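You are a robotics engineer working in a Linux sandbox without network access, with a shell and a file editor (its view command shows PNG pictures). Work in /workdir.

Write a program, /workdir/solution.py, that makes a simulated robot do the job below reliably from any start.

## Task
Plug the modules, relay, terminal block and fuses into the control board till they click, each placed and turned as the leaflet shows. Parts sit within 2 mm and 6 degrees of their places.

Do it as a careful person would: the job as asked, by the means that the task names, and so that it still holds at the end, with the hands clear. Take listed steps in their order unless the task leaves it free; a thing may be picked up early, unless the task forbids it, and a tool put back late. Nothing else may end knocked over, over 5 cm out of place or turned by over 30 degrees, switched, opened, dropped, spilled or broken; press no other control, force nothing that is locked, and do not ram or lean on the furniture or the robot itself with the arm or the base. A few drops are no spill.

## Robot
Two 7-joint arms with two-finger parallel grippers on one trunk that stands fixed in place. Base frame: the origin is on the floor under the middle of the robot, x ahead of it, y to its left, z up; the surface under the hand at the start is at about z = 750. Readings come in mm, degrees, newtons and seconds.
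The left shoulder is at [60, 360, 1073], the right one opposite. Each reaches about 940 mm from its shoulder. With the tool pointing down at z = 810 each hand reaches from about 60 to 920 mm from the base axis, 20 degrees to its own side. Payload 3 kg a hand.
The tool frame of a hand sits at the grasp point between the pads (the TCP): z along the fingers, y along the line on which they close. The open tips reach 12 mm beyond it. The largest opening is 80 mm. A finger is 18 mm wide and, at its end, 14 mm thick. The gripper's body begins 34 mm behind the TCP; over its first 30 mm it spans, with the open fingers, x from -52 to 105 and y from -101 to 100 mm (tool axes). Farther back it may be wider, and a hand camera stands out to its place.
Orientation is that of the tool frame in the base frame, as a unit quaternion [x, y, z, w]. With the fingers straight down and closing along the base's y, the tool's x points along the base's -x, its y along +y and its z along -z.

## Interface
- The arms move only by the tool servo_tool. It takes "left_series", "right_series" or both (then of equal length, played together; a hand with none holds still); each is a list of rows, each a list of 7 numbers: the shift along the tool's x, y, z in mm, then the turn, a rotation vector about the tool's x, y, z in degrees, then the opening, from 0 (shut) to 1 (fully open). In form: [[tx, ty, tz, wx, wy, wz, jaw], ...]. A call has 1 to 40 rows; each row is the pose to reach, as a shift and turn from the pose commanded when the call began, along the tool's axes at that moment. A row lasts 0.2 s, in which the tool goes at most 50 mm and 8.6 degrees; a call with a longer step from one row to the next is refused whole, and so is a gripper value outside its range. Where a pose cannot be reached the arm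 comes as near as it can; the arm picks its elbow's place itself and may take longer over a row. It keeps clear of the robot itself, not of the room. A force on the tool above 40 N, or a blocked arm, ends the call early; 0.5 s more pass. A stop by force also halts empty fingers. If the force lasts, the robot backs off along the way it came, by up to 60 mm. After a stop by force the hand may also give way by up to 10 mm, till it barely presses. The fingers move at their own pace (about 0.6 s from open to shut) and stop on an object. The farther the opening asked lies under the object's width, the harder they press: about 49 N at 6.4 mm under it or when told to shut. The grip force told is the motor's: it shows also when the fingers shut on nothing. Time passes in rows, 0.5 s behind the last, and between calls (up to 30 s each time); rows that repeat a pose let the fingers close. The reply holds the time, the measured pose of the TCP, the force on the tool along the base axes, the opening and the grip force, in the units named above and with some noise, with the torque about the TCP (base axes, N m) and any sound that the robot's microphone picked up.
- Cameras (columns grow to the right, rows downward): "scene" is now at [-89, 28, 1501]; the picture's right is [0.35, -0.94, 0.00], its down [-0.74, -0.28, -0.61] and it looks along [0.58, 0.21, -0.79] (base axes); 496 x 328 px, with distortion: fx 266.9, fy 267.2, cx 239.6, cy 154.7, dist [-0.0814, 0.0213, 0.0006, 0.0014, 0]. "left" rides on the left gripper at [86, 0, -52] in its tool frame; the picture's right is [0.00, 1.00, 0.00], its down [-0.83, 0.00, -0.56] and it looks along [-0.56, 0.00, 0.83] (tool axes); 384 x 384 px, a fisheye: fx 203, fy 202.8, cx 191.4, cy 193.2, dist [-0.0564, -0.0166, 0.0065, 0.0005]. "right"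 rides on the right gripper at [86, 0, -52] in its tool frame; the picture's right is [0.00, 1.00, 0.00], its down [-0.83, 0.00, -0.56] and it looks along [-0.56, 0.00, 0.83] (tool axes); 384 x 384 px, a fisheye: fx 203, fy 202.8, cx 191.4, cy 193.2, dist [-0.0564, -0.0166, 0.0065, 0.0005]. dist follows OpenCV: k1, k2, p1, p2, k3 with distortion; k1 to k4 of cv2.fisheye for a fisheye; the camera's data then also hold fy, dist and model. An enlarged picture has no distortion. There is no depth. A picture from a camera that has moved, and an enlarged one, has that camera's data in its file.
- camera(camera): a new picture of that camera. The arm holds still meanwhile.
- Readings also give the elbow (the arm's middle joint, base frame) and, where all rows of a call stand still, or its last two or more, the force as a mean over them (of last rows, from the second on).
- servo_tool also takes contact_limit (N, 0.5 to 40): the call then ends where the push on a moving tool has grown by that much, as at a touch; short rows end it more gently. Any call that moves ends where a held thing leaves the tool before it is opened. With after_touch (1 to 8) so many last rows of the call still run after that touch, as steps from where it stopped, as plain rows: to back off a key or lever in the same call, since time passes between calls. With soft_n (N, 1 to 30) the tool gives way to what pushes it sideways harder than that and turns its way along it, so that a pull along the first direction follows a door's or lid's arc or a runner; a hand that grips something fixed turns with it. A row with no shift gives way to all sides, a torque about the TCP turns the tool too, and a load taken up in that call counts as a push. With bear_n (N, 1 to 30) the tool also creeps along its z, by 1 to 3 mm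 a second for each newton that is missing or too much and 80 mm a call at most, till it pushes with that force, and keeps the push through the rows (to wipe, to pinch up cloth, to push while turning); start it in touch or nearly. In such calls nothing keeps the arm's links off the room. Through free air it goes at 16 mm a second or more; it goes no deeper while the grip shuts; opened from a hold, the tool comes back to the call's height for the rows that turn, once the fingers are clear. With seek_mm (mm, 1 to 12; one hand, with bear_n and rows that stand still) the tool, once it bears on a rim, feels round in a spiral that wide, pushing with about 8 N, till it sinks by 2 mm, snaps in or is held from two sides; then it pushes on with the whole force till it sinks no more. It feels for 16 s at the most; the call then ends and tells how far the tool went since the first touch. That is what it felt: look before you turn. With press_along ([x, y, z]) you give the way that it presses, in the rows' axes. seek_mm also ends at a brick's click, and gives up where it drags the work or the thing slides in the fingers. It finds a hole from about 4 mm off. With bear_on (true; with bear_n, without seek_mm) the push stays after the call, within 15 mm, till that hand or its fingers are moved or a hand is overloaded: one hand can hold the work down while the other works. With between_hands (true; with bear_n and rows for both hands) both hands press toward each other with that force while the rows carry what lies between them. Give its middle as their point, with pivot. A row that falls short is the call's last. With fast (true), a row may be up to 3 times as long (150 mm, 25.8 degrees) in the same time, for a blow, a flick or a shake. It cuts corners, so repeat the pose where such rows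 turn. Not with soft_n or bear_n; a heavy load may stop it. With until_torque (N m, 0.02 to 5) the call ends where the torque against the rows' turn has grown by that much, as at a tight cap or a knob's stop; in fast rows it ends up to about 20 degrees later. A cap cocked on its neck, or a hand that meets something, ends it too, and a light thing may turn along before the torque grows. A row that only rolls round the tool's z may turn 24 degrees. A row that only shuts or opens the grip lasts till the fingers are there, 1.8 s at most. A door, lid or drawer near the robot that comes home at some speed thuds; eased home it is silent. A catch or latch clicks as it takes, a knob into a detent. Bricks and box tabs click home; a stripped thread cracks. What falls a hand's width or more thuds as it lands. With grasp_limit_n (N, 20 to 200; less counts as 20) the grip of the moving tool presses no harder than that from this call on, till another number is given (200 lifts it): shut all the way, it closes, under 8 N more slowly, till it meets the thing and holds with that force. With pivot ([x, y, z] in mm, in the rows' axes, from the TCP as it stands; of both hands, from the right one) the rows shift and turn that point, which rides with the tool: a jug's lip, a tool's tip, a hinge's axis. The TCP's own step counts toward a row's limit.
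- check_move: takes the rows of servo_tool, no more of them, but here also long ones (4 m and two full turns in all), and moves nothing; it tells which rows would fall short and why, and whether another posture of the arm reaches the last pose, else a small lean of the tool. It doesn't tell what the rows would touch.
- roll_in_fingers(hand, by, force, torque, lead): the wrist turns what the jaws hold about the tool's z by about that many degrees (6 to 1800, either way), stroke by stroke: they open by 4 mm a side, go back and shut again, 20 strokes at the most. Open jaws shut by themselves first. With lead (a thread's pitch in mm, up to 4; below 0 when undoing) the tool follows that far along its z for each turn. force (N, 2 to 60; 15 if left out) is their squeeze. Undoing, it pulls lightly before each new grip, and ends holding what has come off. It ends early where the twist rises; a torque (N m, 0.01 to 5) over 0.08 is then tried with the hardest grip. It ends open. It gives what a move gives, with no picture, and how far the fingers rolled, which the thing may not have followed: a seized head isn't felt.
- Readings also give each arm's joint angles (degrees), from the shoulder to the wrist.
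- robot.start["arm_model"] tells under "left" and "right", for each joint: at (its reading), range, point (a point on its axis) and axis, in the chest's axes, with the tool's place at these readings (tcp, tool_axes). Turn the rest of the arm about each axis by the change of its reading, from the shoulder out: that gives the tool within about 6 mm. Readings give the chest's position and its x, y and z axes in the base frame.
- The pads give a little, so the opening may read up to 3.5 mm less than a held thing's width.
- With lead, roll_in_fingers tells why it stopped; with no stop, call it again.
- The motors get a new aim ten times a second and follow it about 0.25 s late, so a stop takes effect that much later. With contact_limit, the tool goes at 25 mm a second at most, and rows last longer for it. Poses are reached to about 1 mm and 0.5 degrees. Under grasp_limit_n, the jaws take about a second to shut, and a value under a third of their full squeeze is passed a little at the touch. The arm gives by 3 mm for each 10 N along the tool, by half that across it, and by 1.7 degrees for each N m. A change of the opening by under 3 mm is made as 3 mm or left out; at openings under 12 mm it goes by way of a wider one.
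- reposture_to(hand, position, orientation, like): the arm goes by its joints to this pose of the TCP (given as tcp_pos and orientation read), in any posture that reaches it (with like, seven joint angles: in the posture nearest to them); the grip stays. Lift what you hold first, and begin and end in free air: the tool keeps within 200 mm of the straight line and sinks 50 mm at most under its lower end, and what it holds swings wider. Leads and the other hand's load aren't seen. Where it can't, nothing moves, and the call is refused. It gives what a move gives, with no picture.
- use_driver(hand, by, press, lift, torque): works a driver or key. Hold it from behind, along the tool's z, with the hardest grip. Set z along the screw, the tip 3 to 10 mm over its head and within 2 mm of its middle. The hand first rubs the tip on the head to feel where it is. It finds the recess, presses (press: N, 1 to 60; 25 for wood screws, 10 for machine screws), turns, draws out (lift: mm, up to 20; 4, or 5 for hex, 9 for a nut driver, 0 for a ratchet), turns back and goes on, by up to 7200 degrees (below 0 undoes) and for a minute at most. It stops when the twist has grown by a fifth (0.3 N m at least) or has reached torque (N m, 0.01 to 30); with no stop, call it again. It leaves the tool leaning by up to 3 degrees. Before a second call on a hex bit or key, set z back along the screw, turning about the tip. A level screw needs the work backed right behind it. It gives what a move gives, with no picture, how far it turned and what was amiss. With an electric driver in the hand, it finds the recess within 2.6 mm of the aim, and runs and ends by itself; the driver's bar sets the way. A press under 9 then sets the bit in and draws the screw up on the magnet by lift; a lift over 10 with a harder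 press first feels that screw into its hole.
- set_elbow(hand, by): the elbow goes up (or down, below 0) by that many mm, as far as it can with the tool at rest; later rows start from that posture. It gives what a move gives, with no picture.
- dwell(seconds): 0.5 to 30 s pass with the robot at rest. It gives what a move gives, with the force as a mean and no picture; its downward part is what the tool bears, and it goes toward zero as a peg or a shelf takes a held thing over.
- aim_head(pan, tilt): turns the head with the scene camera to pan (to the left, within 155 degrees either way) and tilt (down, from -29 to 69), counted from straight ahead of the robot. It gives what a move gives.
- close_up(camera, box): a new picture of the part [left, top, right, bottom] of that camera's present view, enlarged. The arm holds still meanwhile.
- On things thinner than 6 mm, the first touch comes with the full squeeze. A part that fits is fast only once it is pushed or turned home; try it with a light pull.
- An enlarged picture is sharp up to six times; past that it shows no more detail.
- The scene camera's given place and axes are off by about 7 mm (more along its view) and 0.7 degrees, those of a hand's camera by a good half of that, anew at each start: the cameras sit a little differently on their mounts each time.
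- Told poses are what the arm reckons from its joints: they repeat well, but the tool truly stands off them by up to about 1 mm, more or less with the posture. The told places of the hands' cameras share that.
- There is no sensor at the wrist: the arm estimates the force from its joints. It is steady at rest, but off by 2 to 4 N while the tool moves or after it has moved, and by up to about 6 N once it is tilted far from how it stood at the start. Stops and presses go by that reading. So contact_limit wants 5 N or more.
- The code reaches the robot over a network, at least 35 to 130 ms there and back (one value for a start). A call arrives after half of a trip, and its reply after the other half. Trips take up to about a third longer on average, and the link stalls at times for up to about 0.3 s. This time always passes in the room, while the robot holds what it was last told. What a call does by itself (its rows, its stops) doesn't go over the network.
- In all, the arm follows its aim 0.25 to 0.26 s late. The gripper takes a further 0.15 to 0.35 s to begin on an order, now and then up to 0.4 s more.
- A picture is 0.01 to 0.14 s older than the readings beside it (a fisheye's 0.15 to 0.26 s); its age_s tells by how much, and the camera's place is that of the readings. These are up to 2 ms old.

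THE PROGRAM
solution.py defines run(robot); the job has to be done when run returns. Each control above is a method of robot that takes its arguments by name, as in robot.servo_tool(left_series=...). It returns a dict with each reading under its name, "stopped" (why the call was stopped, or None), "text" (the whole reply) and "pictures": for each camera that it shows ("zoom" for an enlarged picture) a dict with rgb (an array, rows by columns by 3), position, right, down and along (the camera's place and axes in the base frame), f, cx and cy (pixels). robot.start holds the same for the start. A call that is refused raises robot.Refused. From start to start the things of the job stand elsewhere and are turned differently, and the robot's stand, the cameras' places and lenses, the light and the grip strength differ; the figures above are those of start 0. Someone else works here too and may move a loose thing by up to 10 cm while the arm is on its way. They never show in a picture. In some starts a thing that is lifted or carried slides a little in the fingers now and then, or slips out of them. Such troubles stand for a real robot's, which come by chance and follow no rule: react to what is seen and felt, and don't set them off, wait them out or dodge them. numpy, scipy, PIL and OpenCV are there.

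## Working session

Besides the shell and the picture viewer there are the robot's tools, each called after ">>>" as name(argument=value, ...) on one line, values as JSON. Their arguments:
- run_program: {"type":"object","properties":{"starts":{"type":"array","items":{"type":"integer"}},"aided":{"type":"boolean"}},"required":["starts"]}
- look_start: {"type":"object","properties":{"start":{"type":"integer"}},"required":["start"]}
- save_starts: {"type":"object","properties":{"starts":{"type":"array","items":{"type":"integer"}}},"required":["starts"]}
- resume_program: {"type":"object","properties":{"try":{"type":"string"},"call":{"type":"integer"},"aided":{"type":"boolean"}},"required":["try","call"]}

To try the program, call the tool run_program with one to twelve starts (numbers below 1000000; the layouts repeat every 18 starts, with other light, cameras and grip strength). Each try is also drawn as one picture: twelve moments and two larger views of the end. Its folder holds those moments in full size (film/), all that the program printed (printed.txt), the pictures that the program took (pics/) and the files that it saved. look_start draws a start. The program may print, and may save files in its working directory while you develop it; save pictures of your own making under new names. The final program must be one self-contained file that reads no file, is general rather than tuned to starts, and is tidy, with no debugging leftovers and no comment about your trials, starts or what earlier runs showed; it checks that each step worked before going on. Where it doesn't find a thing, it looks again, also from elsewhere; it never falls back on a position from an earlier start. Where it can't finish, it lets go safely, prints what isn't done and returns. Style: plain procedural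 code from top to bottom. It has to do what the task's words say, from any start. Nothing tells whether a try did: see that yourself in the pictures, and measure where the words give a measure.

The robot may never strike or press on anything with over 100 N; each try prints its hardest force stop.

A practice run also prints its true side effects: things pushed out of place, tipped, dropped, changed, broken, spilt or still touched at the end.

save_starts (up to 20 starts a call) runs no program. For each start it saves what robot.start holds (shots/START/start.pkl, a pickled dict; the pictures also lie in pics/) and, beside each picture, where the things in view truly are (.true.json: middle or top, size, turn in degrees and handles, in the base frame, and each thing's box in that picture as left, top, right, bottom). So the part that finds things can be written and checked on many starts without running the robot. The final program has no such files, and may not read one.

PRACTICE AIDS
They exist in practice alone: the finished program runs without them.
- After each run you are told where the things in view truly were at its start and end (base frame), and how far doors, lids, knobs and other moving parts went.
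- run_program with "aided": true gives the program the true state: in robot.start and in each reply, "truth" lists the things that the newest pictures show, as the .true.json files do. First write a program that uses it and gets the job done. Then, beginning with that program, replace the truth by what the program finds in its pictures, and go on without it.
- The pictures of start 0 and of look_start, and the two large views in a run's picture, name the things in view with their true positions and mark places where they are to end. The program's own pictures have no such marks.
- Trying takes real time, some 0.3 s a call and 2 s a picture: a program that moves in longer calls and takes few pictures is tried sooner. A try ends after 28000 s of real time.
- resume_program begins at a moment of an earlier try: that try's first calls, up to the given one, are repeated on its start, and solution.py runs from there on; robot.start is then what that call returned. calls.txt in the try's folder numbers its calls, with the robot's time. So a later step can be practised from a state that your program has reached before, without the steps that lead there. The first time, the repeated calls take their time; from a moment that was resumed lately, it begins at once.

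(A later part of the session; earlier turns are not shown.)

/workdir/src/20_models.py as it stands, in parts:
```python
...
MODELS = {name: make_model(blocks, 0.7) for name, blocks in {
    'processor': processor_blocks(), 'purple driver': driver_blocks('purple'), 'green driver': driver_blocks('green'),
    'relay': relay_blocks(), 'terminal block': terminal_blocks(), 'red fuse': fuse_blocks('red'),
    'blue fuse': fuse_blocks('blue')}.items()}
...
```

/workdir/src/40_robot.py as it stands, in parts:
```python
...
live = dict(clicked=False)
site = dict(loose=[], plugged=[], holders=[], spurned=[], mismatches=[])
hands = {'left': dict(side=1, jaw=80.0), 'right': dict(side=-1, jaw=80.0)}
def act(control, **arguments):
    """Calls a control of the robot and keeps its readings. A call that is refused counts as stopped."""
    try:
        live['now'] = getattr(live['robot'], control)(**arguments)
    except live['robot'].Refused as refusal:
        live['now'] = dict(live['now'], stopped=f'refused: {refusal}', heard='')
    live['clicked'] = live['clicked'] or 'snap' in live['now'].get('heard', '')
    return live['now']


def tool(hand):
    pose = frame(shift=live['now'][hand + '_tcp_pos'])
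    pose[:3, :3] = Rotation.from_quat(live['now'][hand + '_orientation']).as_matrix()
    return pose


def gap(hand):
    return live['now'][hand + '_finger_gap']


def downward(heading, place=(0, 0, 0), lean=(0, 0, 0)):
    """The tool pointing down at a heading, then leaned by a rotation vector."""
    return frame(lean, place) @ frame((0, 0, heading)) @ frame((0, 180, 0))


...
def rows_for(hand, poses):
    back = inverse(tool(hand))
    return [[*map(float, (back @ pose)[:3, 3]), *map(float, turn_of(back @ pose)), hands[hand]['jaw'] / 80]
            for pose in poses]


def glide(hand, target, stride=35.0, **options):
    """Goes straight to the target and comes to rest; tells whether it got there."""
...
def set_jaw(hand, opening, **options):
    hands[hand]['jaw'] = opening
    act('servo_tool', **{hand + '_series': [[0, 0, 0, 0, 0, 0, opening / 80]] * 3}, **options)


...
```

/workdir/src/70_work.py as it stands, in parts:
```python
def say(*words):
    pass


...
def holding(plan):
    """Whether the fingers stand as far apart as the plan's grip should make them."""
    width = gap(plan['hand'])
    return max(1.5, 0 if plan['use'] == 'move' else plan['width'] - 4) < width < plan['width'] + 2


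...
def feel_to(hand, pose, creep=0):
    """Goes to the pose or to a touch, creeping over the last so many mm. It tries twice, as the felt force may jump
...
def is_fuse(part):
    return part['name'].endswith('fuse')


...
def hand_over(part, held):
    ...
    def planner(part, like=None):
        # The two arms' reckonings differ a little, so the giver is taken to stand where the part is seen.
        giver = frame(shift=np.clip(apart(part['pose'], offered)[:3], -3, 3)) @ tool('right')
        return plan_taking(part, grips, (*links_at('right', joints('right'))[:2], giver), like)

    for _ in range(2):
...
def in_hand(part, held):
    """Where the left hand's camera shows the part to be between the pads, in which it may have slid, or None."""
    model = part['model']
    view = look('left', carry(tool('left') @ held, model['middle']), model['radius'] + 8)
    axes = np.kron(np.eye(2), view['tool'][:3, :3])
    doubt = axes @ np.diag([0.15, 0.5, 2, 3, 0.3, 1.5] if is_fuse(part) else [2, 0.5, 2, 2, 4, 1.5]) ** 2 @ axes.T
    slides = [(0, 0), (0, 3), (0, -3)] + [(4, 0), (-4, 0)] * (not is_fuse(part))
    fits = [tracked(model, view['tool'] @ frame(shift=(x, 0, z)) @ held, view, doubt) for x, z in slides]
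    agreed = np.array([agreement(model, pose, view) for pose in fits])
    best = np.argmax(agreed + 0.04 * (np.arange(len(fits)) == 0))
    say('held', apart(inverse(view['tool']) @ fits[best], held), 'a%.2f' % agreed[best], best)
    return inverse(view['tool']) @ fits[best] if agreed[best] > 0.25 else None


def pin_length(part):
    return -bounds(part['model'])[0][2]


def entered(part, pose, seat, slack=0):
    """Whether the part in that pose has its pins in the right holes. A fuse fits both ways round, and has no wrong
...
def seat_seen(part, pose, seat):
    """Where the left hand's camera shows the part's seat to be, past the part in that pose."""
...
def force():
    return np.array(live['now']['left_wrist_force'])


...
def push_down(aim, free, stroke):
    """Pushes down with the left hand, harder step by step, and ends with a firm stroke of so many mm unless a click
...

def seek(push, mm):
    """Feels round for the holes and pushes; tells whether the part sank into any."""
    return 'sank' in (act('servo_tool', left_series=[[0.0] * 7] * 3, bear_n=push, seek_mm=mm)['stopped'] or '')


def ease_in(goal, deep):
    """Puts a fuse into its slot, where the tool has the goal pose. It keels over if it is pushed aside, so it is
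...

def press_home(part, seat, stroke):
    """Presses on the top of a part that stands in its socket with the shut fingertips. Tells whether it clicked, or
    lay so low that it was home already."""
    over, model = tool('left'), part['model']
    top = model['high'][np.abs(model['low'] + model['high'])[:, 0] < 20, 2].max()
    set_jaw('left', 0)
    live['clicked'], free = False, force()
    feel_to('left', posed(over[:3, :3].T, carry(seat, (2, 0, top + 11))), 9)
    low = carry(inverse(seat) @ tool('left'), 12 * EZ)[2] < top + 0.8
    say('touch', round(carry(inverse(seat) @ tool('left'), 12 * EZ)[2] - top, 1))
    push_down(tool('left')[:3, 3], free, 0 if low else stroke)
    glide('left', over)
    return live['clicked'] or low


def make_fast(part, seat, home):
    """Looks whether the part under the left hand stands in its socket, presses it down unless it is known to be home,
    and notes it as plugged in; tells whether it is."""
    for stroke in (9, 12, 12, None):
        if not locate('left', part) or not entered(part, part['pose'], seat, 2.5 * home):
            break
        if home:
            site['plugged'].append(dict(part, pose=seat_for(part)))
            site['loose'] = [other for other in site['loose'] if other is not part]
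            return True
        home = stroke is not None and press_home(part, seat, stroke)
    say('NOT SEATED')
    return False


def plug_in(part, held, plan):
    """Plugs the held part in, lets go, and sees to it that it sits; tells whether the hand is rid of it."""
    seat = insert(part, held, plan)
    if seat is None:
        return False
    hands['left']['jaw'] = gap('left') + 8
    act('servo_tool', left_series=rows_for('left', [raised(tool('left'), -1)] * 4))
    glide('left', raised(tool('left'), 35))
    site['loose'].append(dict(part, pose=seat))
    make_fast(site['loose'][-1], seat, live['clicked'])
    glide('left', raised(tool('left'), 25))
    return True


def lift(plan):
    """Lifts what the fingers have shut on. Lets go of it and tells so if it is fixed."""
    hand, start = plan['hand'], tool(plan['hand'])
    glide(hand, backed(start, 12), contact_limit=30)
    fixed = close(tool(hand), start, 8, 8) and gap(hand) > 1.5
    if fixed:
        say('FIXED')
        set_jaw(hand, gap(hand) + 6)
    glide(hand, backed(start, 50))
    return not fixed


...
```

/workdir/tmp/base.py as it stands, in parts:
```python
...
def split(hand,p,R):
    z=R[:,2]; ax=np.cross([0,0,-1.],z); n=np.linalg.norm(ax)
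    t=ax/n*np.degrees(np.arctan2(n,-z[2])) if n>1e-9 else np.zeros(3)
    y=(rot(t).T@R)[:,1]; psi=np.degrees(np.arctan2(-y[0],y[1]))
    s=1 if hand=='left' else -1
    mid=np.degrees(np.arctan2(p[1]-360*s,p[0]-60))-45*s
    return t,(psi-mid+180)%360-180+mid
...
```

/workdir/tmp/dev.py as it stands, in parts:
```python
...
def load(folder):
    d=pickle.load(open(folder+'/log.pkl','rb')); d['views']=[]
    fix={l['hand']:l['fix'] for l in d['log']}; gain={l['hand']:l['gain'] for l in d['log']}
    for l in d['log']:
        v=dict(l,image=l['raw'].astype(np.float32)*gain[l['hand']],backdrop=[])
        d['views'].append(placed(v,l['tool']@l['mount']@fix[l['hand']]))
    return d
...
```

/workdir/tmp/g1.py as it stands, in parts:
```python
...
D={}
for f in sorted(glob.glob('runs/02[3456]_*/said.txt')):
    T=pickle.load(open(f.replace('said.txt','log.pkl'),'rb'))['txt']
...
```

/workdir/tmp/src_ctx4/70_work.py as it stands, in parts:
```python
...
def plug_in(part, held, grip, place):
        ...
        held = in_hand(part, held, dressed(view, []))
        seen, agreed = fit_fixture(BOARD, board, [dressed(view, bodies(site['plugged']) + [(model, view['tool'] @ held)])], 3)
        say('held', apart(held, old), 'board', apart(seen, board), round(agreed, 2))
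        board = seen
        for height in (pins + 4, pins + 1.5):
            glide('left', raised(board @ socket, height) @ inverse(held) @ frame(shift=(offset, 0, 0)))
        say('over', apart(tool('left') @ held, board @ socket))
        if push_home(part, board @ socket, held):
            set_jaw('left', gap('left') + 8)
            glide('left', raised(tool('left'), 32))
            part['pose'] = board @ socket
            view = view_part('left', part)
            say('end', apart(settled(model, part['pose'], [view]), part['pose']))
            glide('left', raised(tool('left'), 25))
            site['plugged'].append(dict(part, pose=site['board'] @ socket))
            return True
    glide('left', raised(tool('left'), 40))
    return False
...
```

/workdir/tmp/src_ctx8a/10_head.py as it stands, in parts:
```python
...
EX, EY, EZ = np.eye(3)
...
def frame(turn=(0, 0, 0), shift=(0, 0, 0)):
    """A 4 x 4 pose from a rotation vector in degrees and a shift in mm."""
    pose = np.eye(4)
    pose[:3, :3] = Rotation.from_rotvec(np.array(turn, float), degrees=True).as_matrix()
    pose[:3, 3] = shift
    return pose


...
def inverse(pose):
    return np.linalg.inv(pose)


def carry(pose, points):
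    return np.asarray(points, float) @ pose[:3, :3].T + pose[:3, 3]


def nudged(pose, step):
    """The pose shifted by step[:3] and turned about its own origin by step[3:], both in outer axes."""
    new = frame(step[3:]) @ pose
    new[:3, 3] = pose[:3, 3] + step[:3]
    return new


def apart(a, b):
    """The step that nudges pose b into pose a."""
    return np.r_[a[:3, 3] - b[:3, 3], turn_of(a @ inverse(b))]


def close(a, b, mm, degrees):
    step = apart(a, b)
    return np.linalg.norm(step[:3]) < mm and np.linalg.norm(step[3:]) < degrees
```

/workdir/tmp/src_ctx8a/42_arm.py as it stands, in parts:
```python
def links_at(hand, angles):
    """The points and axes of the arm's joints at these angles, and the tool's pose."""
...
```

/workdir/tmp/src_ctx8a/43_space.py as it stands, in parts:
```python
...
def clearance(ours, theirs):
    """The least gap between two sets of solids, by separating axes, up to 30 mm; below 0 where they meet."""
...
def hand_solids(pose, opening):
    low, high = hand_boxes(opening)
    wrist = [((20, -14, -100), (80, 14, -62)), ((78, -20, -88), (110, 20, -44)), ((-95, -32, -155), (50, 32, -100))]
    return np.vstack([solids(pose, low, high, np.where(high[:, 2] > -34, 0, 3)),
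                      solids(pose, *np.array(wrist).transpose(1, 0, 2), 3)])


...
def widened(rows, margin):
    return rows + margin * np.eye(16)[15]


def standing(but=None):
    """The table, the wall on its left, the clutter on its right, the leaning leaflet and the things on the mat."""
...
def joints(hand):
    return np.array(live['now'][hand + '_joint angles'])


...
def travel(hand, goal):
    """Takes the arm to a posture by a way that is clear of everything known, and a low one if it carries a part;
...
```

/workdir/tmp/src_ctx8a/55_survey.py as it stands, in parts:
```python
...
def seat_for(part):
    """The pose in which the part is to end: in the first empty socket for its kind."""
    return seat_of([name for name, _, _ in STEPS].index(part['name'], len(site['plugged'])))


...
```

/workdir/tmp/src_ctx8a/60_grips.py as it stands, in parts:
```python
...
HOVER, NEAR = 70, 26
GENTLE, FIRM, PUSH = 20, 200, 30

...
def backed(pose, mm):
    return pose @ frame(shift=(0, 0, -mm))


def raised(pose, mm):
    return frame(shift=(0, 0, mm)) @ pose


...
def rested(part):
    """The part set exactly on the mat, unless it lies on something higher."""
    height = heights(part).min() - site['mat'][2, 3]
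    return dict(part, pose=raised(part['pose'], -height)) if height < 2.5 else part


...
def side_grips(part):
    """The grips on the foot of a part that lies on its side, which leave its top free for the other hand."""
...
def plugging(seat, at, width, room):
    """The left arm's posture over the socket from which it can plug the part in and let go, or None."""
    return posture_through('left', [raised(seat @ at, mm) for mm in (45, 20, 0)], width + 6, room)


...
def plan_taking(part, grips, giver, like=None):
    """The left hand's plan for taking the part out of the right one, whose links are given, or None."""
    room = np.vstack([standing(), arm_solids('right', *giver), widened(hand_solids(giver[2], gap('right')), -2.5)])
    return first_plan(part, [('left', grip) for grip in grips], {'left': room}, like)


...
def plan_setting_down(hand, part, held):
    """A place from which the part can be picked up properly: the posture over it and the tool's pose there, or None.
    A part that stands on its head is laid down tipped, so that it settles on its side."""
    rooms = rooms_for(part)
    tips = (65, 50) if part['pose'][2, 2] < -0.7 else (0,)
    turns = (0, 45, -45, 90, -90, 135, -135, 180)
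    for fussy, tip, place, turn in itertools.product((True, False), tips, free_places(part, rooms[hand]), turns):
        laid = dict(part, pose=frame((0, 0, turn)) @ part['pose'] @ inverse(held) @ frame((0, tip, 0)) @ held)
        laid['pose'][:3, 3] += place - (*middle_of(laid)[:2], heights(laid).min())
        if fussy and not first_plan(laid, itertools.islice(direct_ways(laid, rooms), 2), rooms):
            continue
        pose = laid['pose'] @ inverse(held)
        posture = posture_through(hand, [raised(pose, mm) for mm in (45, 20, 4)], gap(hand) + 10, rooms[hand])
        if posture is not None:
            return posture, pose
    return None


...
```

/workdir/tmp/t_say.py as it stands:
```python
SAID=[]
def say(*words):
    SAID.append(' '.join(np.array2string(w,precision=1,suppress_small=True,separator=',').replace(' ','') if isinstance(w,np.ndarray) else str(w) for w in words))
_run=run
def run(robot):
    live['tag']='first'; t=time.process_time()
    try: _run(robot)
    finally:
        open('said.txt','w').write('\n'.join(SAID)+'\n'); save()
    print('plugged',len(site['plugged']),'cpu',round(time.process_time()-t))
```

```bash
cd /workdir; sed -n '/^def posture_through/,/^def /p' src/43_space.py | head -30; head -24 tmp/h4.py; cat > tmp/g2.py <<'E'
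exec(open('/workdir/tmp/dev.py').read())
m=MODELS['red fuse']
for tilt in (87,90,93):
  for sgn in (1,-1):
    part=dict(name='red fuse',model=m,pose=frame((sgn*tilt,0,0),(0,0,2.5)))
    site['mat']=np.eye(4); part=rested(part)
    g=next(side_grips(part)); R=part['pose']@g['at']
    for dz in (0,0.5,-0.5):
        out=[]
        for rot in ((0,0,0),(0,2,0),(2,0,0),(-2,0,0),(0,3,0)):
            P=part['pose']@frame(rot); L=P@downward(0,(0,0,19.3))
            out.append(clearance(hand_solids(L,15.2),widened(hand_solids(R@frame(shift=(dz,0,0)),17.5),-2.5)))
        print(tilt,sgn,dz,np.array(out),carry(g['at'],[(-9,0,12),(-9,0,-7)])[:,2])
E
python3 tmp/g2.py
```

```text
def posture_through(hand, poses, opening, room):
    """A posture for the first of the poses from which the hand can go through the others clear of the room."""
    far = max(np.linalg.norm(pose[:3, 3] - 200 * pose[:3, 2] - hands[hand]['shoulder']) for pose in poses) > REACH
    if far or any(clearance(hand_solids(pose, opening), room) < 0 for pose in poses[::-1]):
        return None
    best = (10, None)
    for swivel in (0, -20, 20, -40, 40):
        ends = [posture_for(hand, pose, swivel) for pose in (poses[0], poses[-1])]
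        if ends[0] is None or ends[1] is None:
            continue
        spare = min(clearance(arm_solids(hand, *links_at(hand, angles)), room) for angles in ends)
        best = max(best, (spare, ends[0]), key=lambda item: item[0])
        if spare > 25:
            break
    return best[1]


def swing_fits(hand, start, end):
exec(open('/workdir/tmp/off.py').read())
# carry routes offline: prints max extra height and number of legs
_sw=swing_to; LEG=[]
def swing_to(hand,angles):
    LEG.append((joints(hand),angles)); return _sw(hand,angles)
def put(hand,angles,g):
    _sw(hand,angles); live['now']=dict(live['now'],**{hand+'_finger_gap':g}); hands[hand]['jaw']=0
def go(hand,goal):
    LEG.clear(); t=time.time(); ok=travel(hand,goal)
    if not ok: return 'FAIL'
    z=max(links_at(hand,q)[2][2,3] for a,b in LEG for q in np.linspace(a,b,6))-site['mat'][2,3]
    return '%d/%.0f%s'%(len(LEG),z,'(%.0fs)'%(time.time()-t) if time.time()-t>3 else '')
def rest(hand):
    put(hand,hands[hand]['parked'],30); hands[hand]['jaw']=30
def job(s):
    world(s); out=[]
    for k,(name,_,_) in enumerate(STEPS):
        part=max((p for p in site['loose'] if p['name']==name),key=lambda p:-p['pose'][1,3]); o=name[:2]+':'
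        for _ in range(2):
            plan=plan_pick(part)
            if plan is None: o+='none'; break
            h=plan['hand']; held=inverse(plan['at']); site['loose']=[p for p in site['loose'] if p is not part]
            put(h,posture_for(h,backed(plan['pose'],50),plan['posture'][2]),plan['width'])
            if plan['use']=='give':
87 1 0 [ 1.91  1.38  3.93 -1.52  1.14] [4.89 4.89]
87 1 0.5 [ 2.41  1.88  4.43 -1.02  1.64] [4.89 4.89]
87 1 -0.5 [ 1.41  0.88  3.43 -2.02  0.64] [4.89 4.89]
87 -1 0 [ 1.91  1.38 -1.52  3.93  1.14] [4.89 4.89]
87 -1 0.5 [ 2.41  1.88 -1.02  4.43  1.64] [4.89 4.89]
87 -1 -0.5 [ 1.41  0.88 -2.02  3.43  0.64] [4.89 4.89]
90 1 0 [ 2.    1.47  3.98 -1.39  1.23] [4.8 4.8]
90 1 0.5 [ 2.4   1.97  4.32 -0.89  1.73] [4.8 4.8]
90 1 -0.5 [ 1.5   0.97  3.48 -1.89  0.73] [4.8 4.8]
90 -1 0 [ 2.    1.47 -1.39  3.98  1.23] [4.8 4.8]
90 -1 0.5 [ 2.4   1.97 -0.89  4.32  1.73] [4.8 4.8]
90 -1 -0.5 [ 1.5   0.97 -1.89  3.48  0.73] [4.8 4.8]
93 1 0 [ 2.    1.48  3.92 -1.37  1.23] [4.79 4.79]
93 1 0.5 [ 2.    1.98  3.92 -1.22  1.73] [4.79 4.79]
93 1 -0.5 [ 1.51  0.98  3.47 -1.87  0.73] [4.79 4.79]
93 -1 0 [ 2.    1.48 -1.37  3.92  1.23] [4.79 4.79]
93 -1 0.5 [ 2.    1.98 -1.22  3.92  1.73] [4.79 4.79]
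93 -1 -0.5 [ 1.51  0.98 -1.87  3.47  0.73] [4.79 4.79]
```

```bash
cd /workdir; python3 - <<'E'
p='src/70_work.py'; s=open(p).read()
a=s.index('def seek('); b=s.index('def press_home')
s=s[:a]+'''def ease_in(part, goal):
    """Feels the held part's pins lightly into the mouths of their holes, and pushes it straight on toward the tool's
    goal pose if it has found the right ones."""
    free, deep = force(), pin_length(part) - 1
    feel_to('left', raised(goal, 2), 9)
    say('felt', apart(tool('left'), goal))
    sank = apart(tool('left'), goal)[2] < deep
    if not sank:
        reply = act('servo_tool', left_series=[[0.0] * 7] * 3, bear_n=9, seek_mm=2)
        sank = 'sank' in (reply['stopped'] or '') or apart(tool('left'), goal)[2] < deep
        say('sought', apart(tool('left'), goal), sank, live['now'].get('the left tool went since the first touch'))
    off = carry(inverse(goal), tool('left')[:3, 3])
    if sank and not live['clicked'] and np.linalg.norm(off[:2]) < (3 if is_fuse(part) else 2.2):
        push_down(carry(goal, off * EX), free, 9)


def insert(part, held, plan):
    """Brings the held part over its socket, aims by eye and plugs it in. Gives the seat as seen from there once the
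    part has clicked or stands too deep to fall over, or None."""
    seat, pins = seat_for(part), pin_length(part)
    if not travel('left', plugging(seat, inverse(held), plan['width'], widened(standing(), -1.2))):
        say('no way to socket')
        return None
    for offset in (0, 0, 1.2, -1.2):
        glide('left', raised(seat, pins + 12) @ inverse(held))
        set_jaw('left', 0, grasp_limit_n=FIRM)
        held = in_hand(part, held) if holding(plan) else None
        if held is None or plugging(seat, inverse(held), plan['width'], widened(standing(), -2)) is None:
            say('badly held')
            break
        seat = seat_seen(part, tool('left') @ held, seat)
        goal = seat @ inverse(held) @ frame(shift=offset * EX)
        for height in (5, 1.5):
            glide('left', raised(goal, pins + height))
        live['clicked'] = False
        ease_in(part, goal)
        say('seek', apart(tool('left') @ held, seat), live['clicked'])
        pushed = None if live['clicked'] or not holding(plan) else in_hand(part, held)
        held = held if pushed is None else pushed
        deep = pushed is not None and apart(tool('left') @ held, seat)[2] < pins - 2.7
        if live['clicked'] or (deep and entered(part, tool('left') @ held, seat)):
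            return seat
        glide('left', raised(tool('left'), 12))
    set_jaw('left', 0, grasp_limit_n=GENTLE)
    glide('left', raised(tool('left'), 30))
    return None


'''+s[b:]
s=s.replace("else [2, 0.5, 2, 2, 4, 1.5])","else [0.4, 0.5, 2, 2, 4, 1.5])")
s=s.replace('''        return plan_taking(part, grips, (*links_at('right', joints('right'))[:2], giver), like)
''','''        links = (*links_at('right', joints('right'))[:2], giver)
        leaned = dict(part, pose=nudged(part['pose'], np.r_[0, 0, 0, 4 * giver[:3, 1]]))
        return plan_taking(part, grips, links, like) or plan_taking(leaned, grips, links, like)
''')
s=s.replace('''    glide(hand, backed(start, 12), contact_limit=30)
    fixed = close(tool(hand), start, 8, 8) and gap(hand) > 1.5''','''    glide(hand, backed(start, 14), contact_limit=30)
    fixed = close(tool(hand), start, 6, 8) and gap(hand) > 1.5''')
s=s.replace('''    act('servo_tool', left_series=rows_for('left', [raised(tool('left'), -1)] * 4))
    glide('left', raised(tool('left'), 35))''','''    set_jaw('left', gap('left') + 8)
    glide('left', raised(tool('left'), 35))''').replace("""    hands['left']['jaw'] = gap('left') + 8
    set_jaw""","    set_jaw")
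open(p,'w').write(s)
p='src/60_grips.py'; s=open(p).read()
s=s.replace("GENTLE, FIRM, PUSH = 20, 200, 30","GENTLE, FIRM = 20, 200").replace("tips = (65, 50) if","tips = (65, 50, 0) if")
open(p,'w').write(s)
E
grep -n "PUSH" src/*.py; sed -n '/^def plug_in/,/^def lift/p' src/70_work.py; python3 tmp/c.py 026_start6 'sank' 0 0 1 >/dev/null; cat tmp/off.py | head -40
```

```text
def plug_in(part, held, plan):
    """Plugs the held part in, lets go, and sees to it that it sits; tells whether the hand is rid of it."""
    seat = insert(part, held, plan)
    if seat is None:
        return False
    set_jaw('left', gap('left') + 8)
    glide('left', raised(tool('left'), 35))
    site['loose'].append(dict(part, pose=seat))
    make_fast(site['loose'][-1], seat, live['clicked'])
    glide('left', raised(tool('left'), 25))
    return True


def lift(plan):
exec(open('/workdir/tmp/s6.py').read().split("def support")[0])
import time
if not os.path.exists('/workdir/tmp/poses.pkl'):
    R=pickle.load(open('/workdir/tmp/cands.pkl','rb')); out=[]
    for res in R:
        L=[]
        for t,C in res:
            good=[c for c in C if (lambda e:e[0]<7 and abs(e[1])<12 and abs(e[2])<15)(wrong(t,c[0]))] or C
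            pose=max(good,key=lambda c:c[1])[0]; M=MODELS[SHORT[t['name']]]
            L.append((SHORT[t['name']],nudged(pose,np.r_[np.array(t['centre'])-carry(pose,M['middle']),0,0,0]),len(good)<len(C)))
        out.append(L)
    pickle.dump(out,open('/workdir/tmp/poses.pkl','wb'))
POSES=pickle.load(open('/workdir/tmp/poses.pkl','rb'))
class Fake:
    class Refused(Exception): pass
    def reposture_to(s,hand,position,orientation,like):
        n=dict(live['now']); n[hand+'_tcp_pos']=position; n[hand+'_orientation']=orientation; n[hand+'_joint angles']=like; n['stopped']=None; s.n+=1; return n
def world(s):
    r=Fake(); r.n=0; r.start=pickle.load(open(f'/workdir/shots/{s}/start.pkl','rb')); set_up(r)
    d=registered(s); V=tagged(d,'whole'); measure_site(V[1],d['board']); site['plugged']=[]; site['loose']=[]; find_holder(V[1])
    site['loose']=[dict(name=n,model=MODELS[n],pose=p) for n,p,_ in POSES[s]]
    for h in ('right','left'):
        assert park(h); hands[h]['parked']=joints(h)
    return r
def tell(part,plan):
    if plan is None: return 'NONE'
    T=part['pose']@plan['at']; lh=lean_and_heading(plan['hand'],T)
    a=np.degrees(np.arccos(min(1,np.abs(plan["at"][:3,1]).max())))
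    return plan['hand'][0]+plan['use'][0]+('' if plan['use']!='move' and np.linalg.norm(lh[:2])<15 else '[l%d a%d%s]'%(np.linalg.norm(lh[:2]),a,'XYZ'[np.abs(plan['at'][:3,1]).argmax()]))
```

```bash
cd /workdir; python3 - <<'E'
import glob,numpy as np
Z={}
for f in sorted(glob.glob('runs/02[3456]_*/said.txt')):
    L=open(f).read().split('\n'); name=''
    for a,b in zip(L,L[1:]):
        if a.startswith('====='): name=a.split()[1]
        if a.startswith('seek') and 'True' in a and b.startswith('locate'): Z.setdefault(name,[]).append(eval(b.split()[1]))
for k,v in Z.items(): v=np.array(v); print(k,len(v),np.abs(v).max(0).round(1),v[:,2].max())
p='src/40_robot.py'; s=open(p).read()
s=s.replace("""    live['clicked'] = live['clicked'] or 'snap' in live['now'].get('heard', '')
""","""    heard = live['now'].get('heard', '')
    live['clicked'] = (live['clicked'] or 'snap' in heard) and 'pop' not in heard
""").replace('''"""Calls a control of the robot and keeps its readings. A call that is refused counts as stopped."""''','''"""Calls a control of the robot, keeps its readings and notes a part's click, or its pop on coming out again.
    A call that is refused counts as stopped."""''')
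open(p,'w').write(s)
E
python3 - <<'E'
import pickle,glob,collections
C=collections.Counter()
for f in glob.glob('/workdir/runs/026_*/log.pkl'):
    for t in pickle.load(open(f,'rb'))['txt']:
        for l in t[3].split('\n'):
            if l.startswith('heard'): C[l]+=1
print(C)
E
```

```text
processor 23 [1.2 1.5 1.9 2.1 2.2 0.6] 1.9
purple 51 [0.7 0.4 1.1 1.6 3.6 0.9] 1.1
green 15 [0.5 0.2 0.8 0.9 1.2 0.7] 0.8
relay 8 [0.3 1.1 1.  6.5 1.4 0.6] 1.0
terminal 19 [1.  0.4 1.  0.3 1.  0.4] 1.0
red 17 [  0.9   2.    2.2   4.1   8.9 179.3] 0.7
blue 14 [  0.2   1.1   1.1   4.8   8.5 179.5] 0.3
Counter({'heard: snap': 65})
```

```bash
cd /workdir; python3 - <<'E'
p='src/70_work.py'; s=open(p).read()
s=s.replace('''        if home:
            site['plugged']''','''        if home and apart(part['pose'], seat)[2] < 3:
            site['plugged']''')
open(p,'w').write(s)
E
tmp/build.sh tmp/t_log.py tmp/t_say.py; python3 -c "import ast;ast.parse(open('solution.py').read())"
```

```text
1873 solution.py
```

>>> run_program(starts=[24,26,35,34,27,23,25,30])

```text
start 24: the program ran to its end; ended at 1271 s after 782 calls; force stops 1, the hardest at 40 N; side effects: none; picture: runs/027_start24/film.png
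truly, at the start (base frame, mm): purple driver module middle [549.0, 501.0, 759.0], turned -104.0 degrees; purple driver module middle [402.0, 142.0, 759.0], turned -32.0 degrees; purple driver module middle [470.0, 349.0, 759.0], turned 70.0 degrees; green driver module middle [399.0, 67.0, 759.0], turned 1.0 degrees; processor module middle [446.0, 228.0, 760.0], turned 69.0 degrees; red blade fuse middle [584.0, 158.0, 759.0], turned 120.0 degrees; blue blade fuse middle [457.0, 500.0, 754.0], turned 25.0 degrees; orange relay middle [596.0, 218.0, 760.0], turned -77.0 degrees; terminal block middle [390.0, 318.0, 758.0], turned 89.0 degrees; glue bottle cap middle [520.0, -120.0, 901.0], turned -90.0 degrees; glue bottle middle [520.0, -120.0, 821.0], turned -90.0 degrees; parts holder middle [540.0, 130.0, 759.0], turned -90.0 degrees
truly, at the end (base frame, mm): purple driver module middle [577.0, 311.0, 784.0], turned -90.0 degrees; purple driver module middle [577.0, 387.0, 783.0], turned -90.0 degrees; purple driver module middle [577.0, 349.0, 784.0], turned -90.0 degrees; green driver module middle [577.0, 273.0, 784.0], turned -90.0 degrees; processor module middle [525.0, 377.0, 781.0], turned -89.0 degrees; red blade fuse middle [541.0, 311.0, 781.0], turned -90.0 degrees; blue blade fuse middle [511.0, 311.0, 781.0], turned -91.0 degrees; orange relay middle [541.0, 272.0, 783.0], turned -90.0 degrees; terminal block middle [509.0, 272.0, 781.0], turned -90.0 degrees; glue bottle cap middle [520.0, -120.0, 901.0], turned -90.0 degrees; glue bottle middle [520.0, -120.0, 821.0], turned -90.0 degrees
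All parts are plugged in.
plugged 9 cpu 199

start 26: the program ran to its end; ended at 961 s after 584 calls; force stops 0; side effects: none; picture: runs/027_start26/film.png
truly, at the start (base frame, mm): purple driver module middle [415.0, 300.0, 759.0], turned -116.0 degrees; purple driver module middle [337.0, 272.0, 759.0], turned -76.0 degrees; purple driver module middle [451.0, 462.0, 759.0], turned -59.0 degrees; green driver module middle [351.0, 196.0, 759.0], turned -43.0 degrees; processor module middle [346.0, 105.0, 760.0], turned 151.0 degrees; red blade fuse middle [397.0, 82.0, 754.0], turned 119.0 degrees; blue blade fuse middle [454.0, 211.0, 754.0], turned 97.0 degrees; orange relay middle [392.0, 360.0, 760.0], turned -81.0 degrees; terminal block middle [482.0, 149.0, 763.0], turned -46.0 degrees; glue bottle cap middle [470.0, -120.0, 901.0], turned -90.0 degrees; parts holder middle [492.0, 136.0, 759.0], turned -95.0 degrees; glue bottle middle [470.0, -120.0, 821.0], turned -90.0 degrees; control board leaflet middle [701.0, 288.0, 885.0], turned -90.0 degrees
truly, at the end (base frame, mm): purple driver module middle [527.0, 349.0, 783.0], turned -90.0 degrees; purple driver module middle [527.0, 387.0, 783.0], turned -90.0 degrees; purple driver module middle [527.0, 311.0, 783.0], turned -89.0 degrees; green driver module middle [527.0, 273.0, 783.0], turned -90.0 degrees; processor module middle [475.0, 377.0, 781.0], turned -90.0 degrees; red blade fuse middle [491.0, 311.0, 781.0], turned -91.0 degrees; blue blade fuse middle [461.0, 311.0, 781.0], turned -89.0 degrees; orange relay middle [491.0, 272.0, 783.0], turned -90.0 degrees; terminal block middle [459.0, 272.0, 781.0], turned -90.0 degrees; glue bottle cap middle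 [470.0, -120.0, 901.0], turned -90.0 degrees; glue bottle middle [470.0, -120.0, 821.0], turned -90.0 degrees
All parts are plugged in.
plugged 9 cpu 127

start 35: the program ran to its end; ended at 1026 s after 666 calls; force stops 1, the hardest at 46 N; side effects: none; picture: runs/027_start35/film.png
truly, at the start (base frame, mm): purple driver module middle [471.0, 551.0, 759.0], turned -9.0 degrees; purple driver module middle [427.0, 571.0, 759.0], turned -30.0 degrees; purple driver module middle [433.0, 264.0, 759.0], turned -128.0 degrees; green driver module middle [471.0, 430.0, 759.0], turned -28.0 degrees; processor module middle [375.0, 279.0, 760.0], turned 100.0 degrees; red blade fuse middle [410.0, 200.0, 754.0], turned -3.0 degrees; blue blade fuse middle [628.0, 249.0, 754.0], turned 120.0 degrees; orange relay middle [417.0, 330.0, 760.0], turned -57.0 degrees; terminal block middle [426.0, 483.0, 758.0], turned -82.0 degrees; glue bottle cap middle [520.0, -70.0, 901.0], turned -90.0 degrees; glue bottle middle [520.0, -70.0, 821.0], turned -90.0 degrees; parts holder middle [537.0, 190.0, 759.0], turned -90.0 degrees
truly, at the end (base frame, mm): purple driver module middle [577.0, 399.0, 784.0], turned -90.0 degrees; purple driver module middle [577.0, 361.0, 783.0], turned -90.0 degrees; purple driver module middle [577.0, 437.0, 783.0], turned -90.0 degrees; green driver module middle [577.0, 323.0, 783.0], turned -90.0 degrees; processor module middle [525.0, 427.0, 780.0], turned -90.0 degrees; red blade fuse middle [541.0, 361.0, 781.0], turned -90.0 degrees; blue blade fuse middle [511.0, 361.0, 781.0], turned -90.0 degrees; orange relay middle [541.0, 322.0, 784.0], turned -90.0 degrees; terminal block middle [509.0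, 322.0, 781.0], turned -90.0 degrees; glue bottle cap middle [520.0, -70.0, 901.0], turned -90.0 degrees; glue bottle middle [520.0, -70.0, 821.0], turned -90.0 degrees
All parts are plugged in.
plugged 9 cpu 168

start 34: the program ran to its end; ended at 870 s after 558 calls; force stops 1, the hardest at 45 N; side effects: none; picture: runs/027_start34/film.png
truly, at the start (base frame, mm): purple driver module middle [439.0, 216.0, 759.0], turned 48.0 degrees; purple driver module middle [344.0, 297.0, 759.0], turned -29.0 degrees; purple driver module middle [580.0, 170.0, 759.0], turned 71.0 degrees; green driver module middle [354.0, 161.0, 759.0], turned -171.0 degrees; processor module middle [402.0, 327.0, 760.0], turned -53.0 degrees; red blade fuse middle [407.0, 390.0, 754.0], turned -70.0 degrees; blue blade fuse middle [342.0, 86.0, 754.0], turned 73.0 degrees; orange relay middle [364.0, 255.0, 760.0], turned 123.0 degrees; terminal block middle [596.0, 303.0, 758.0], turned 15.0 degrees; glue bottle cap middle [470.0, -120.0, 901.0], turned -90.0 degrees; glue bottle middle [470.0, -120.0, 821.0], turned -90.0 degrees; parts holder middle [487.0, 140.0, 759.0], turned -90.0 degrees; control board leaflet middle [750.0, 357.0, 885.0], turned -90.0 degrees
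truly, at the end (base frame, mm): purple driver module middle [527.0, 387.0, 784.0], turned -90.0 degrees; purple driver module middle [527.0, 349.0, 783.0], turned -90.0 degrees; purple driver module middle [527.0, 311.0, 783.0], turned -90.0 degrees; green driver module middle [527.0, 273.0, 783.0], turned -90.0 degrees; processor module middle [475.0, 377.0, 781.0], turned -90.0 degrees; red blade fuse middle [491.0, 311.0, 781.0], turned -90.0 degrees; blue blade fuse middle [461.0, 311.0, 782.0], turned -91.0 degrees; orange relay middle [491.0, 272.0, 783.0], turned -90.0 degrees; terminal block middle [459.0, 272.0, 781.0], turned -90.0 degrees; glue bottle cap middle [470.0, -120.0, 901.0], turned -90.0 degrees; glue bottle middle [470.0, -120.0, 821.0], turned -90.0 degrees
All parts are plugged in.
plugged 9 cpu 132

start 27: the program ran to its end; ended at 1070 s after 641 calls; force stops 1, the hardest at 40 N; side effects: none; picture: runs/027_start27/film.png
truly, at the start (base frame, mm): purple driver module middle [451.0, 204.0, 759.0], turned 30.0 degrees; purple driver module middle [446.0, 400.0, 759.0], turned -1.0 degrees; purple driver module middle [624.0, 269.0, 759.0], turned -139.0 degrees; green driver module middle [453.0, 280.0, 759.0], turned -10.0 degrees; processor module middle [470.0, 458.0, 760.0], turned -86.0 degrees; red blade fuse middle [391.0, 190.0, 754.0], turned 85.0 degrees; blue blade fuse middle [461.0, 510.0, 754.0], turned -94.0 degrees; orange relay middle [629.0, 106.0, 760.0], turned -96.0 degrees; terminal block middle [577.0, 203.0, 758.0], turned 65.0 degrees; glue bottle cap middle [520.0, -120.0, 901.0], turned -90.0 degrees; parts holder middle [537.0, 140.0, 759.0], turned -90.0 degrees; glue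 bottle middle [520.0, -120.0, 821.0], turned -90.0 degrees; control board leaflet middle [780.0, 345.0, 885.0], turned -83.0 degrees
truly, at the end (base frame, mm): purple driver module middle [577.0, 387.0, 783.0], turned -90.0 degrees; purple driver module middle [577.0, 311.0, 783.0], turned -90.0 degrees; purple driver module middle [577.0, 349.0, 783.0], turned -90.0 degrees; green driver module middle [577.0, 273.0, 783.0], turned -90.0 degrees; processor module middle [525.0, 377.0, 782.0], turned -90.0 degrees; red blade fuse middle [541.0, 311.0, 781.0], turned -90.0 degrees; blue blade fuse middle [511.0, 311.0, 781.0], turned -91.0 degrees; orange relay middle [541.0, 272.0, 783.0], turned -91.0 degrees; terminal block middle [509.0, 272.0, 781.0], turned -90.0 degrees; glue bottle cap middle [520.0, -120.0, 901.0], turned -90.0 degrees; glue bottle middle [520.0, -120.0, 821.0], turned -90.0 degrees
All parts are plugged in.
plugged 9 cpu 154

start 23: the program ran to its end; ended at 947 s after 580 calls; force stops 0; side effects: none; picture: runs/027_start23/film.png
truly, at the start (base frame, mm): purple driver module middle [654.0, 403.0, 759.0], turned 106.0 degrees; purple driver module middle [533.0, 135.0, 759.0], turned -86.0 degrees; purple driver module middle [509.0, 259.0, 759.0], turned 73.0 degrees; green driver module middle [564.0, 438.0, 759.0], turned 54.0 degrees; processor module middle [534.0, 75.0, 760.0], turned 67.0 degrees; red blade fuse middle [555.0, 387.0, 754.0], turned -63.0 degrees; blue blade fuse middle [644.0, 176.0, 759.0], turned 1.0 degrees; orange relay middle [743.0, 66.0, 760.0], turned 90.0 degrees; terminal block middle [717.0, 118.0, 758.0], turned 59.0 degrees; glue bottle cap middle [620.0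, -170.0, 901.0], turned -90.0 degrees; glue bottle middle [620.0, -170.0, 821.0], turned -90.0 degrees; parts holder middle [637.0, 90.0, 759.0], turned -90.0 degrees; control board leaflet middle [871.0, 297.0, 885.0], turned -91.0 degrees
truly, at the end (base frame, mm): purple driver module middle [677.0, 261.0, 783.0], turned -90.0 degrees; purple driver module middle [677.0, 337.0, 783.0], turned -90.0 degrees; purple driver module middle [677.0, 299.0, 784.0], turned -90.0 degrees; green driver module middle [677.0, 223.0, 783.0], turned -90.0 degrees; processor module middle [625.0, 327.0, 781.0], turned -90.0 degrees; red blade fuse middle [641.0, 261.0, 781.0], turned -90.0 degrees; blue blade fuse middle [611.0, 261.0, 782.0], turned -89.0 degrees; orange relay middle [641.0, 222.0, 783.0], turned -91.0 degrees; terminal block middle [609.0, 222.0, 781.0], turned -90.0 degrees; glue bottle cap middle [620.0, -170.0, 901.0], turned -90.0 degrees; glue bottle middle [620.0, -170.0, 821.0], turned -90.0 degrees
All parts are plugged in.
plugged 9 cpu 118

start 25: the program ran to its end; ended at 873 s after 989 calls; force stops 1, the hardest at 40 N; side effects: mb driver y is still touched; picture: runs/027_start25/film.png
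truly, at the start (base frame, mm): purple driver module middle [461.0, 420.0, 759.0], turned 6.0 degrees; purple driver module middle [657.0, 451.0, 759.0], turned -85.0 degrees; purple driver module middle [620.0, 395.0, 759.0], turned 92.0 degrees; green driver module middle [495.0, 173.0, 759.0], turned -111.0 degrees; processor module middle [505.0, 237.0, 760.0], turned -106.0 degrees; red blade fuse middle [688.0, 229.0, 754.0], turned -65.0 degrees; blue blade fuse middle [515.0, 111.0, 754.0], turned -77.0 degrees; orange relay middle [420.0, 308.0, 760.0], turned -161.0 degrees; terminal block middle [682.0, 77.0, 758.0], turned -42.0 degrees; glue bottle cap middle [570.0, -170.0, 901.0], turned -90.0 degrees; parts holder middle [587.0, 90.0, 759.0], turned -90.0 degrees; glue bottle middle [570.0, -170.0, 821.0], turned -90.0 degrees
truly, at the end (base frame, mm): purple driver module middle [627.0, 337.0, 783.0], turned -90.0 degrees; purple driver module middle [399.0, 408.0, 1219.0], turned 176.0 degrees; purple driver module middle [627.0, 299.0, 783.0], turned -90.0 degrees; green driver module middle [495.0, 173.0, 759.0], turned -111.0 degrees; processor module middle [575.0, 327.0, 781.0], turned -90.0 degrees; red blade fuse middle [450.0, 139.0, 754.0], turned -75.0 degrees; blue blade fuse middle [515.0, 111.0, 754.0], turned -77.0 degrees; orange relay middle [420.0, 308.0, 760.0], turned -161.0 degrees; terminal block middle [682.0, 77.0, 758.0], turned -42.0 degrees; glue bottle cap middle [570.0, -170.0, 901.0], turned -90.0 degrees; glue bottle middle [570.0, -170.0, 821.0], turned -90.0 degrees
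Not plugged in: purple driver, green driver, relay, terminal block, red fuse, blue fuse
plugged 3 cpu 651

start 30: the program ran to its end; ended at 926 s after 600 calls; force stops 2, the hardest at 40 N; side effects: none; picture: runs/027_start30/film.png
truly, at the start (base frame, mm): purple driver module middle [487.0, 494.0, 759.0], turned 27.0 degrees; purple driver module middle [401.0, 87.0, 759.0], turned 121.0 degrees; purple driver module middle [432.0, 513.0, 759.0], turned 32.0 degrees; green driver module middle [337.0, 135.0, 759.0], turned -56.0 degrees; processor module middle [386.0, 214.0, 760.0], turned 38.0 degrees; red blade fuse middle [452.0, 67.0, 754.0], turned -148.0 degrees; blue blade fuse middle [405.0, 371.0, 754.0], turned 84.0 degrees; orange relay middle [569.0, 165.0, 760.0], turned -175.0 degrees; terminal block middle [404.0, 267.0, 758.0], turned -138.0 degrees; glue bottle cap middle [470.0, -120.0, 901.0], turned -90.0 degrees; glue bottle middle [470.0, -120.0, 821.0], turned -90.0 degrees; control board leaflet middle [730.0, 328.0, 885.0], turned -79.0 degrees; parts holder middle [487.0, 140.0, 759.0], turned -90.0 degrees
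truly, at the end (base frame, mm): purple driver module middle [527.0, 311.0, 783.0], turned -90.0 degrees; purple driver module middle [527.0, 387.0, 783.0], turned -90.0 degrees; purple driver module middle [527.0, 349.0, 783.0], turned -90.0 degrees; green driver module middle [527.0, 273.0, 783.0], turned -91.0 degrees; processor module middle [475.0, 377.0, 781.0], turned -91.0 degrees; red blade fuse middle [491.0, 311.0, 781.0], turned -90.0 degrees; blue blade fuse middle [461.0, 311.0, 781.0], turned -90.0 degrees; orange relay middle [491.0, 272.0, 783.0], turned -90.0 degrees; terminal block middle [459.0, 272.0, 781.0], turned -90.0 degrees; glue bottle cap middle [470.0, -120.0, 901.0], turned -90.0 degrees; glue bottle middle [470.0, -120.0, 821.0], turned -90.0 degrees
All parts are plugged in.
plugged 9 cpu 149
```

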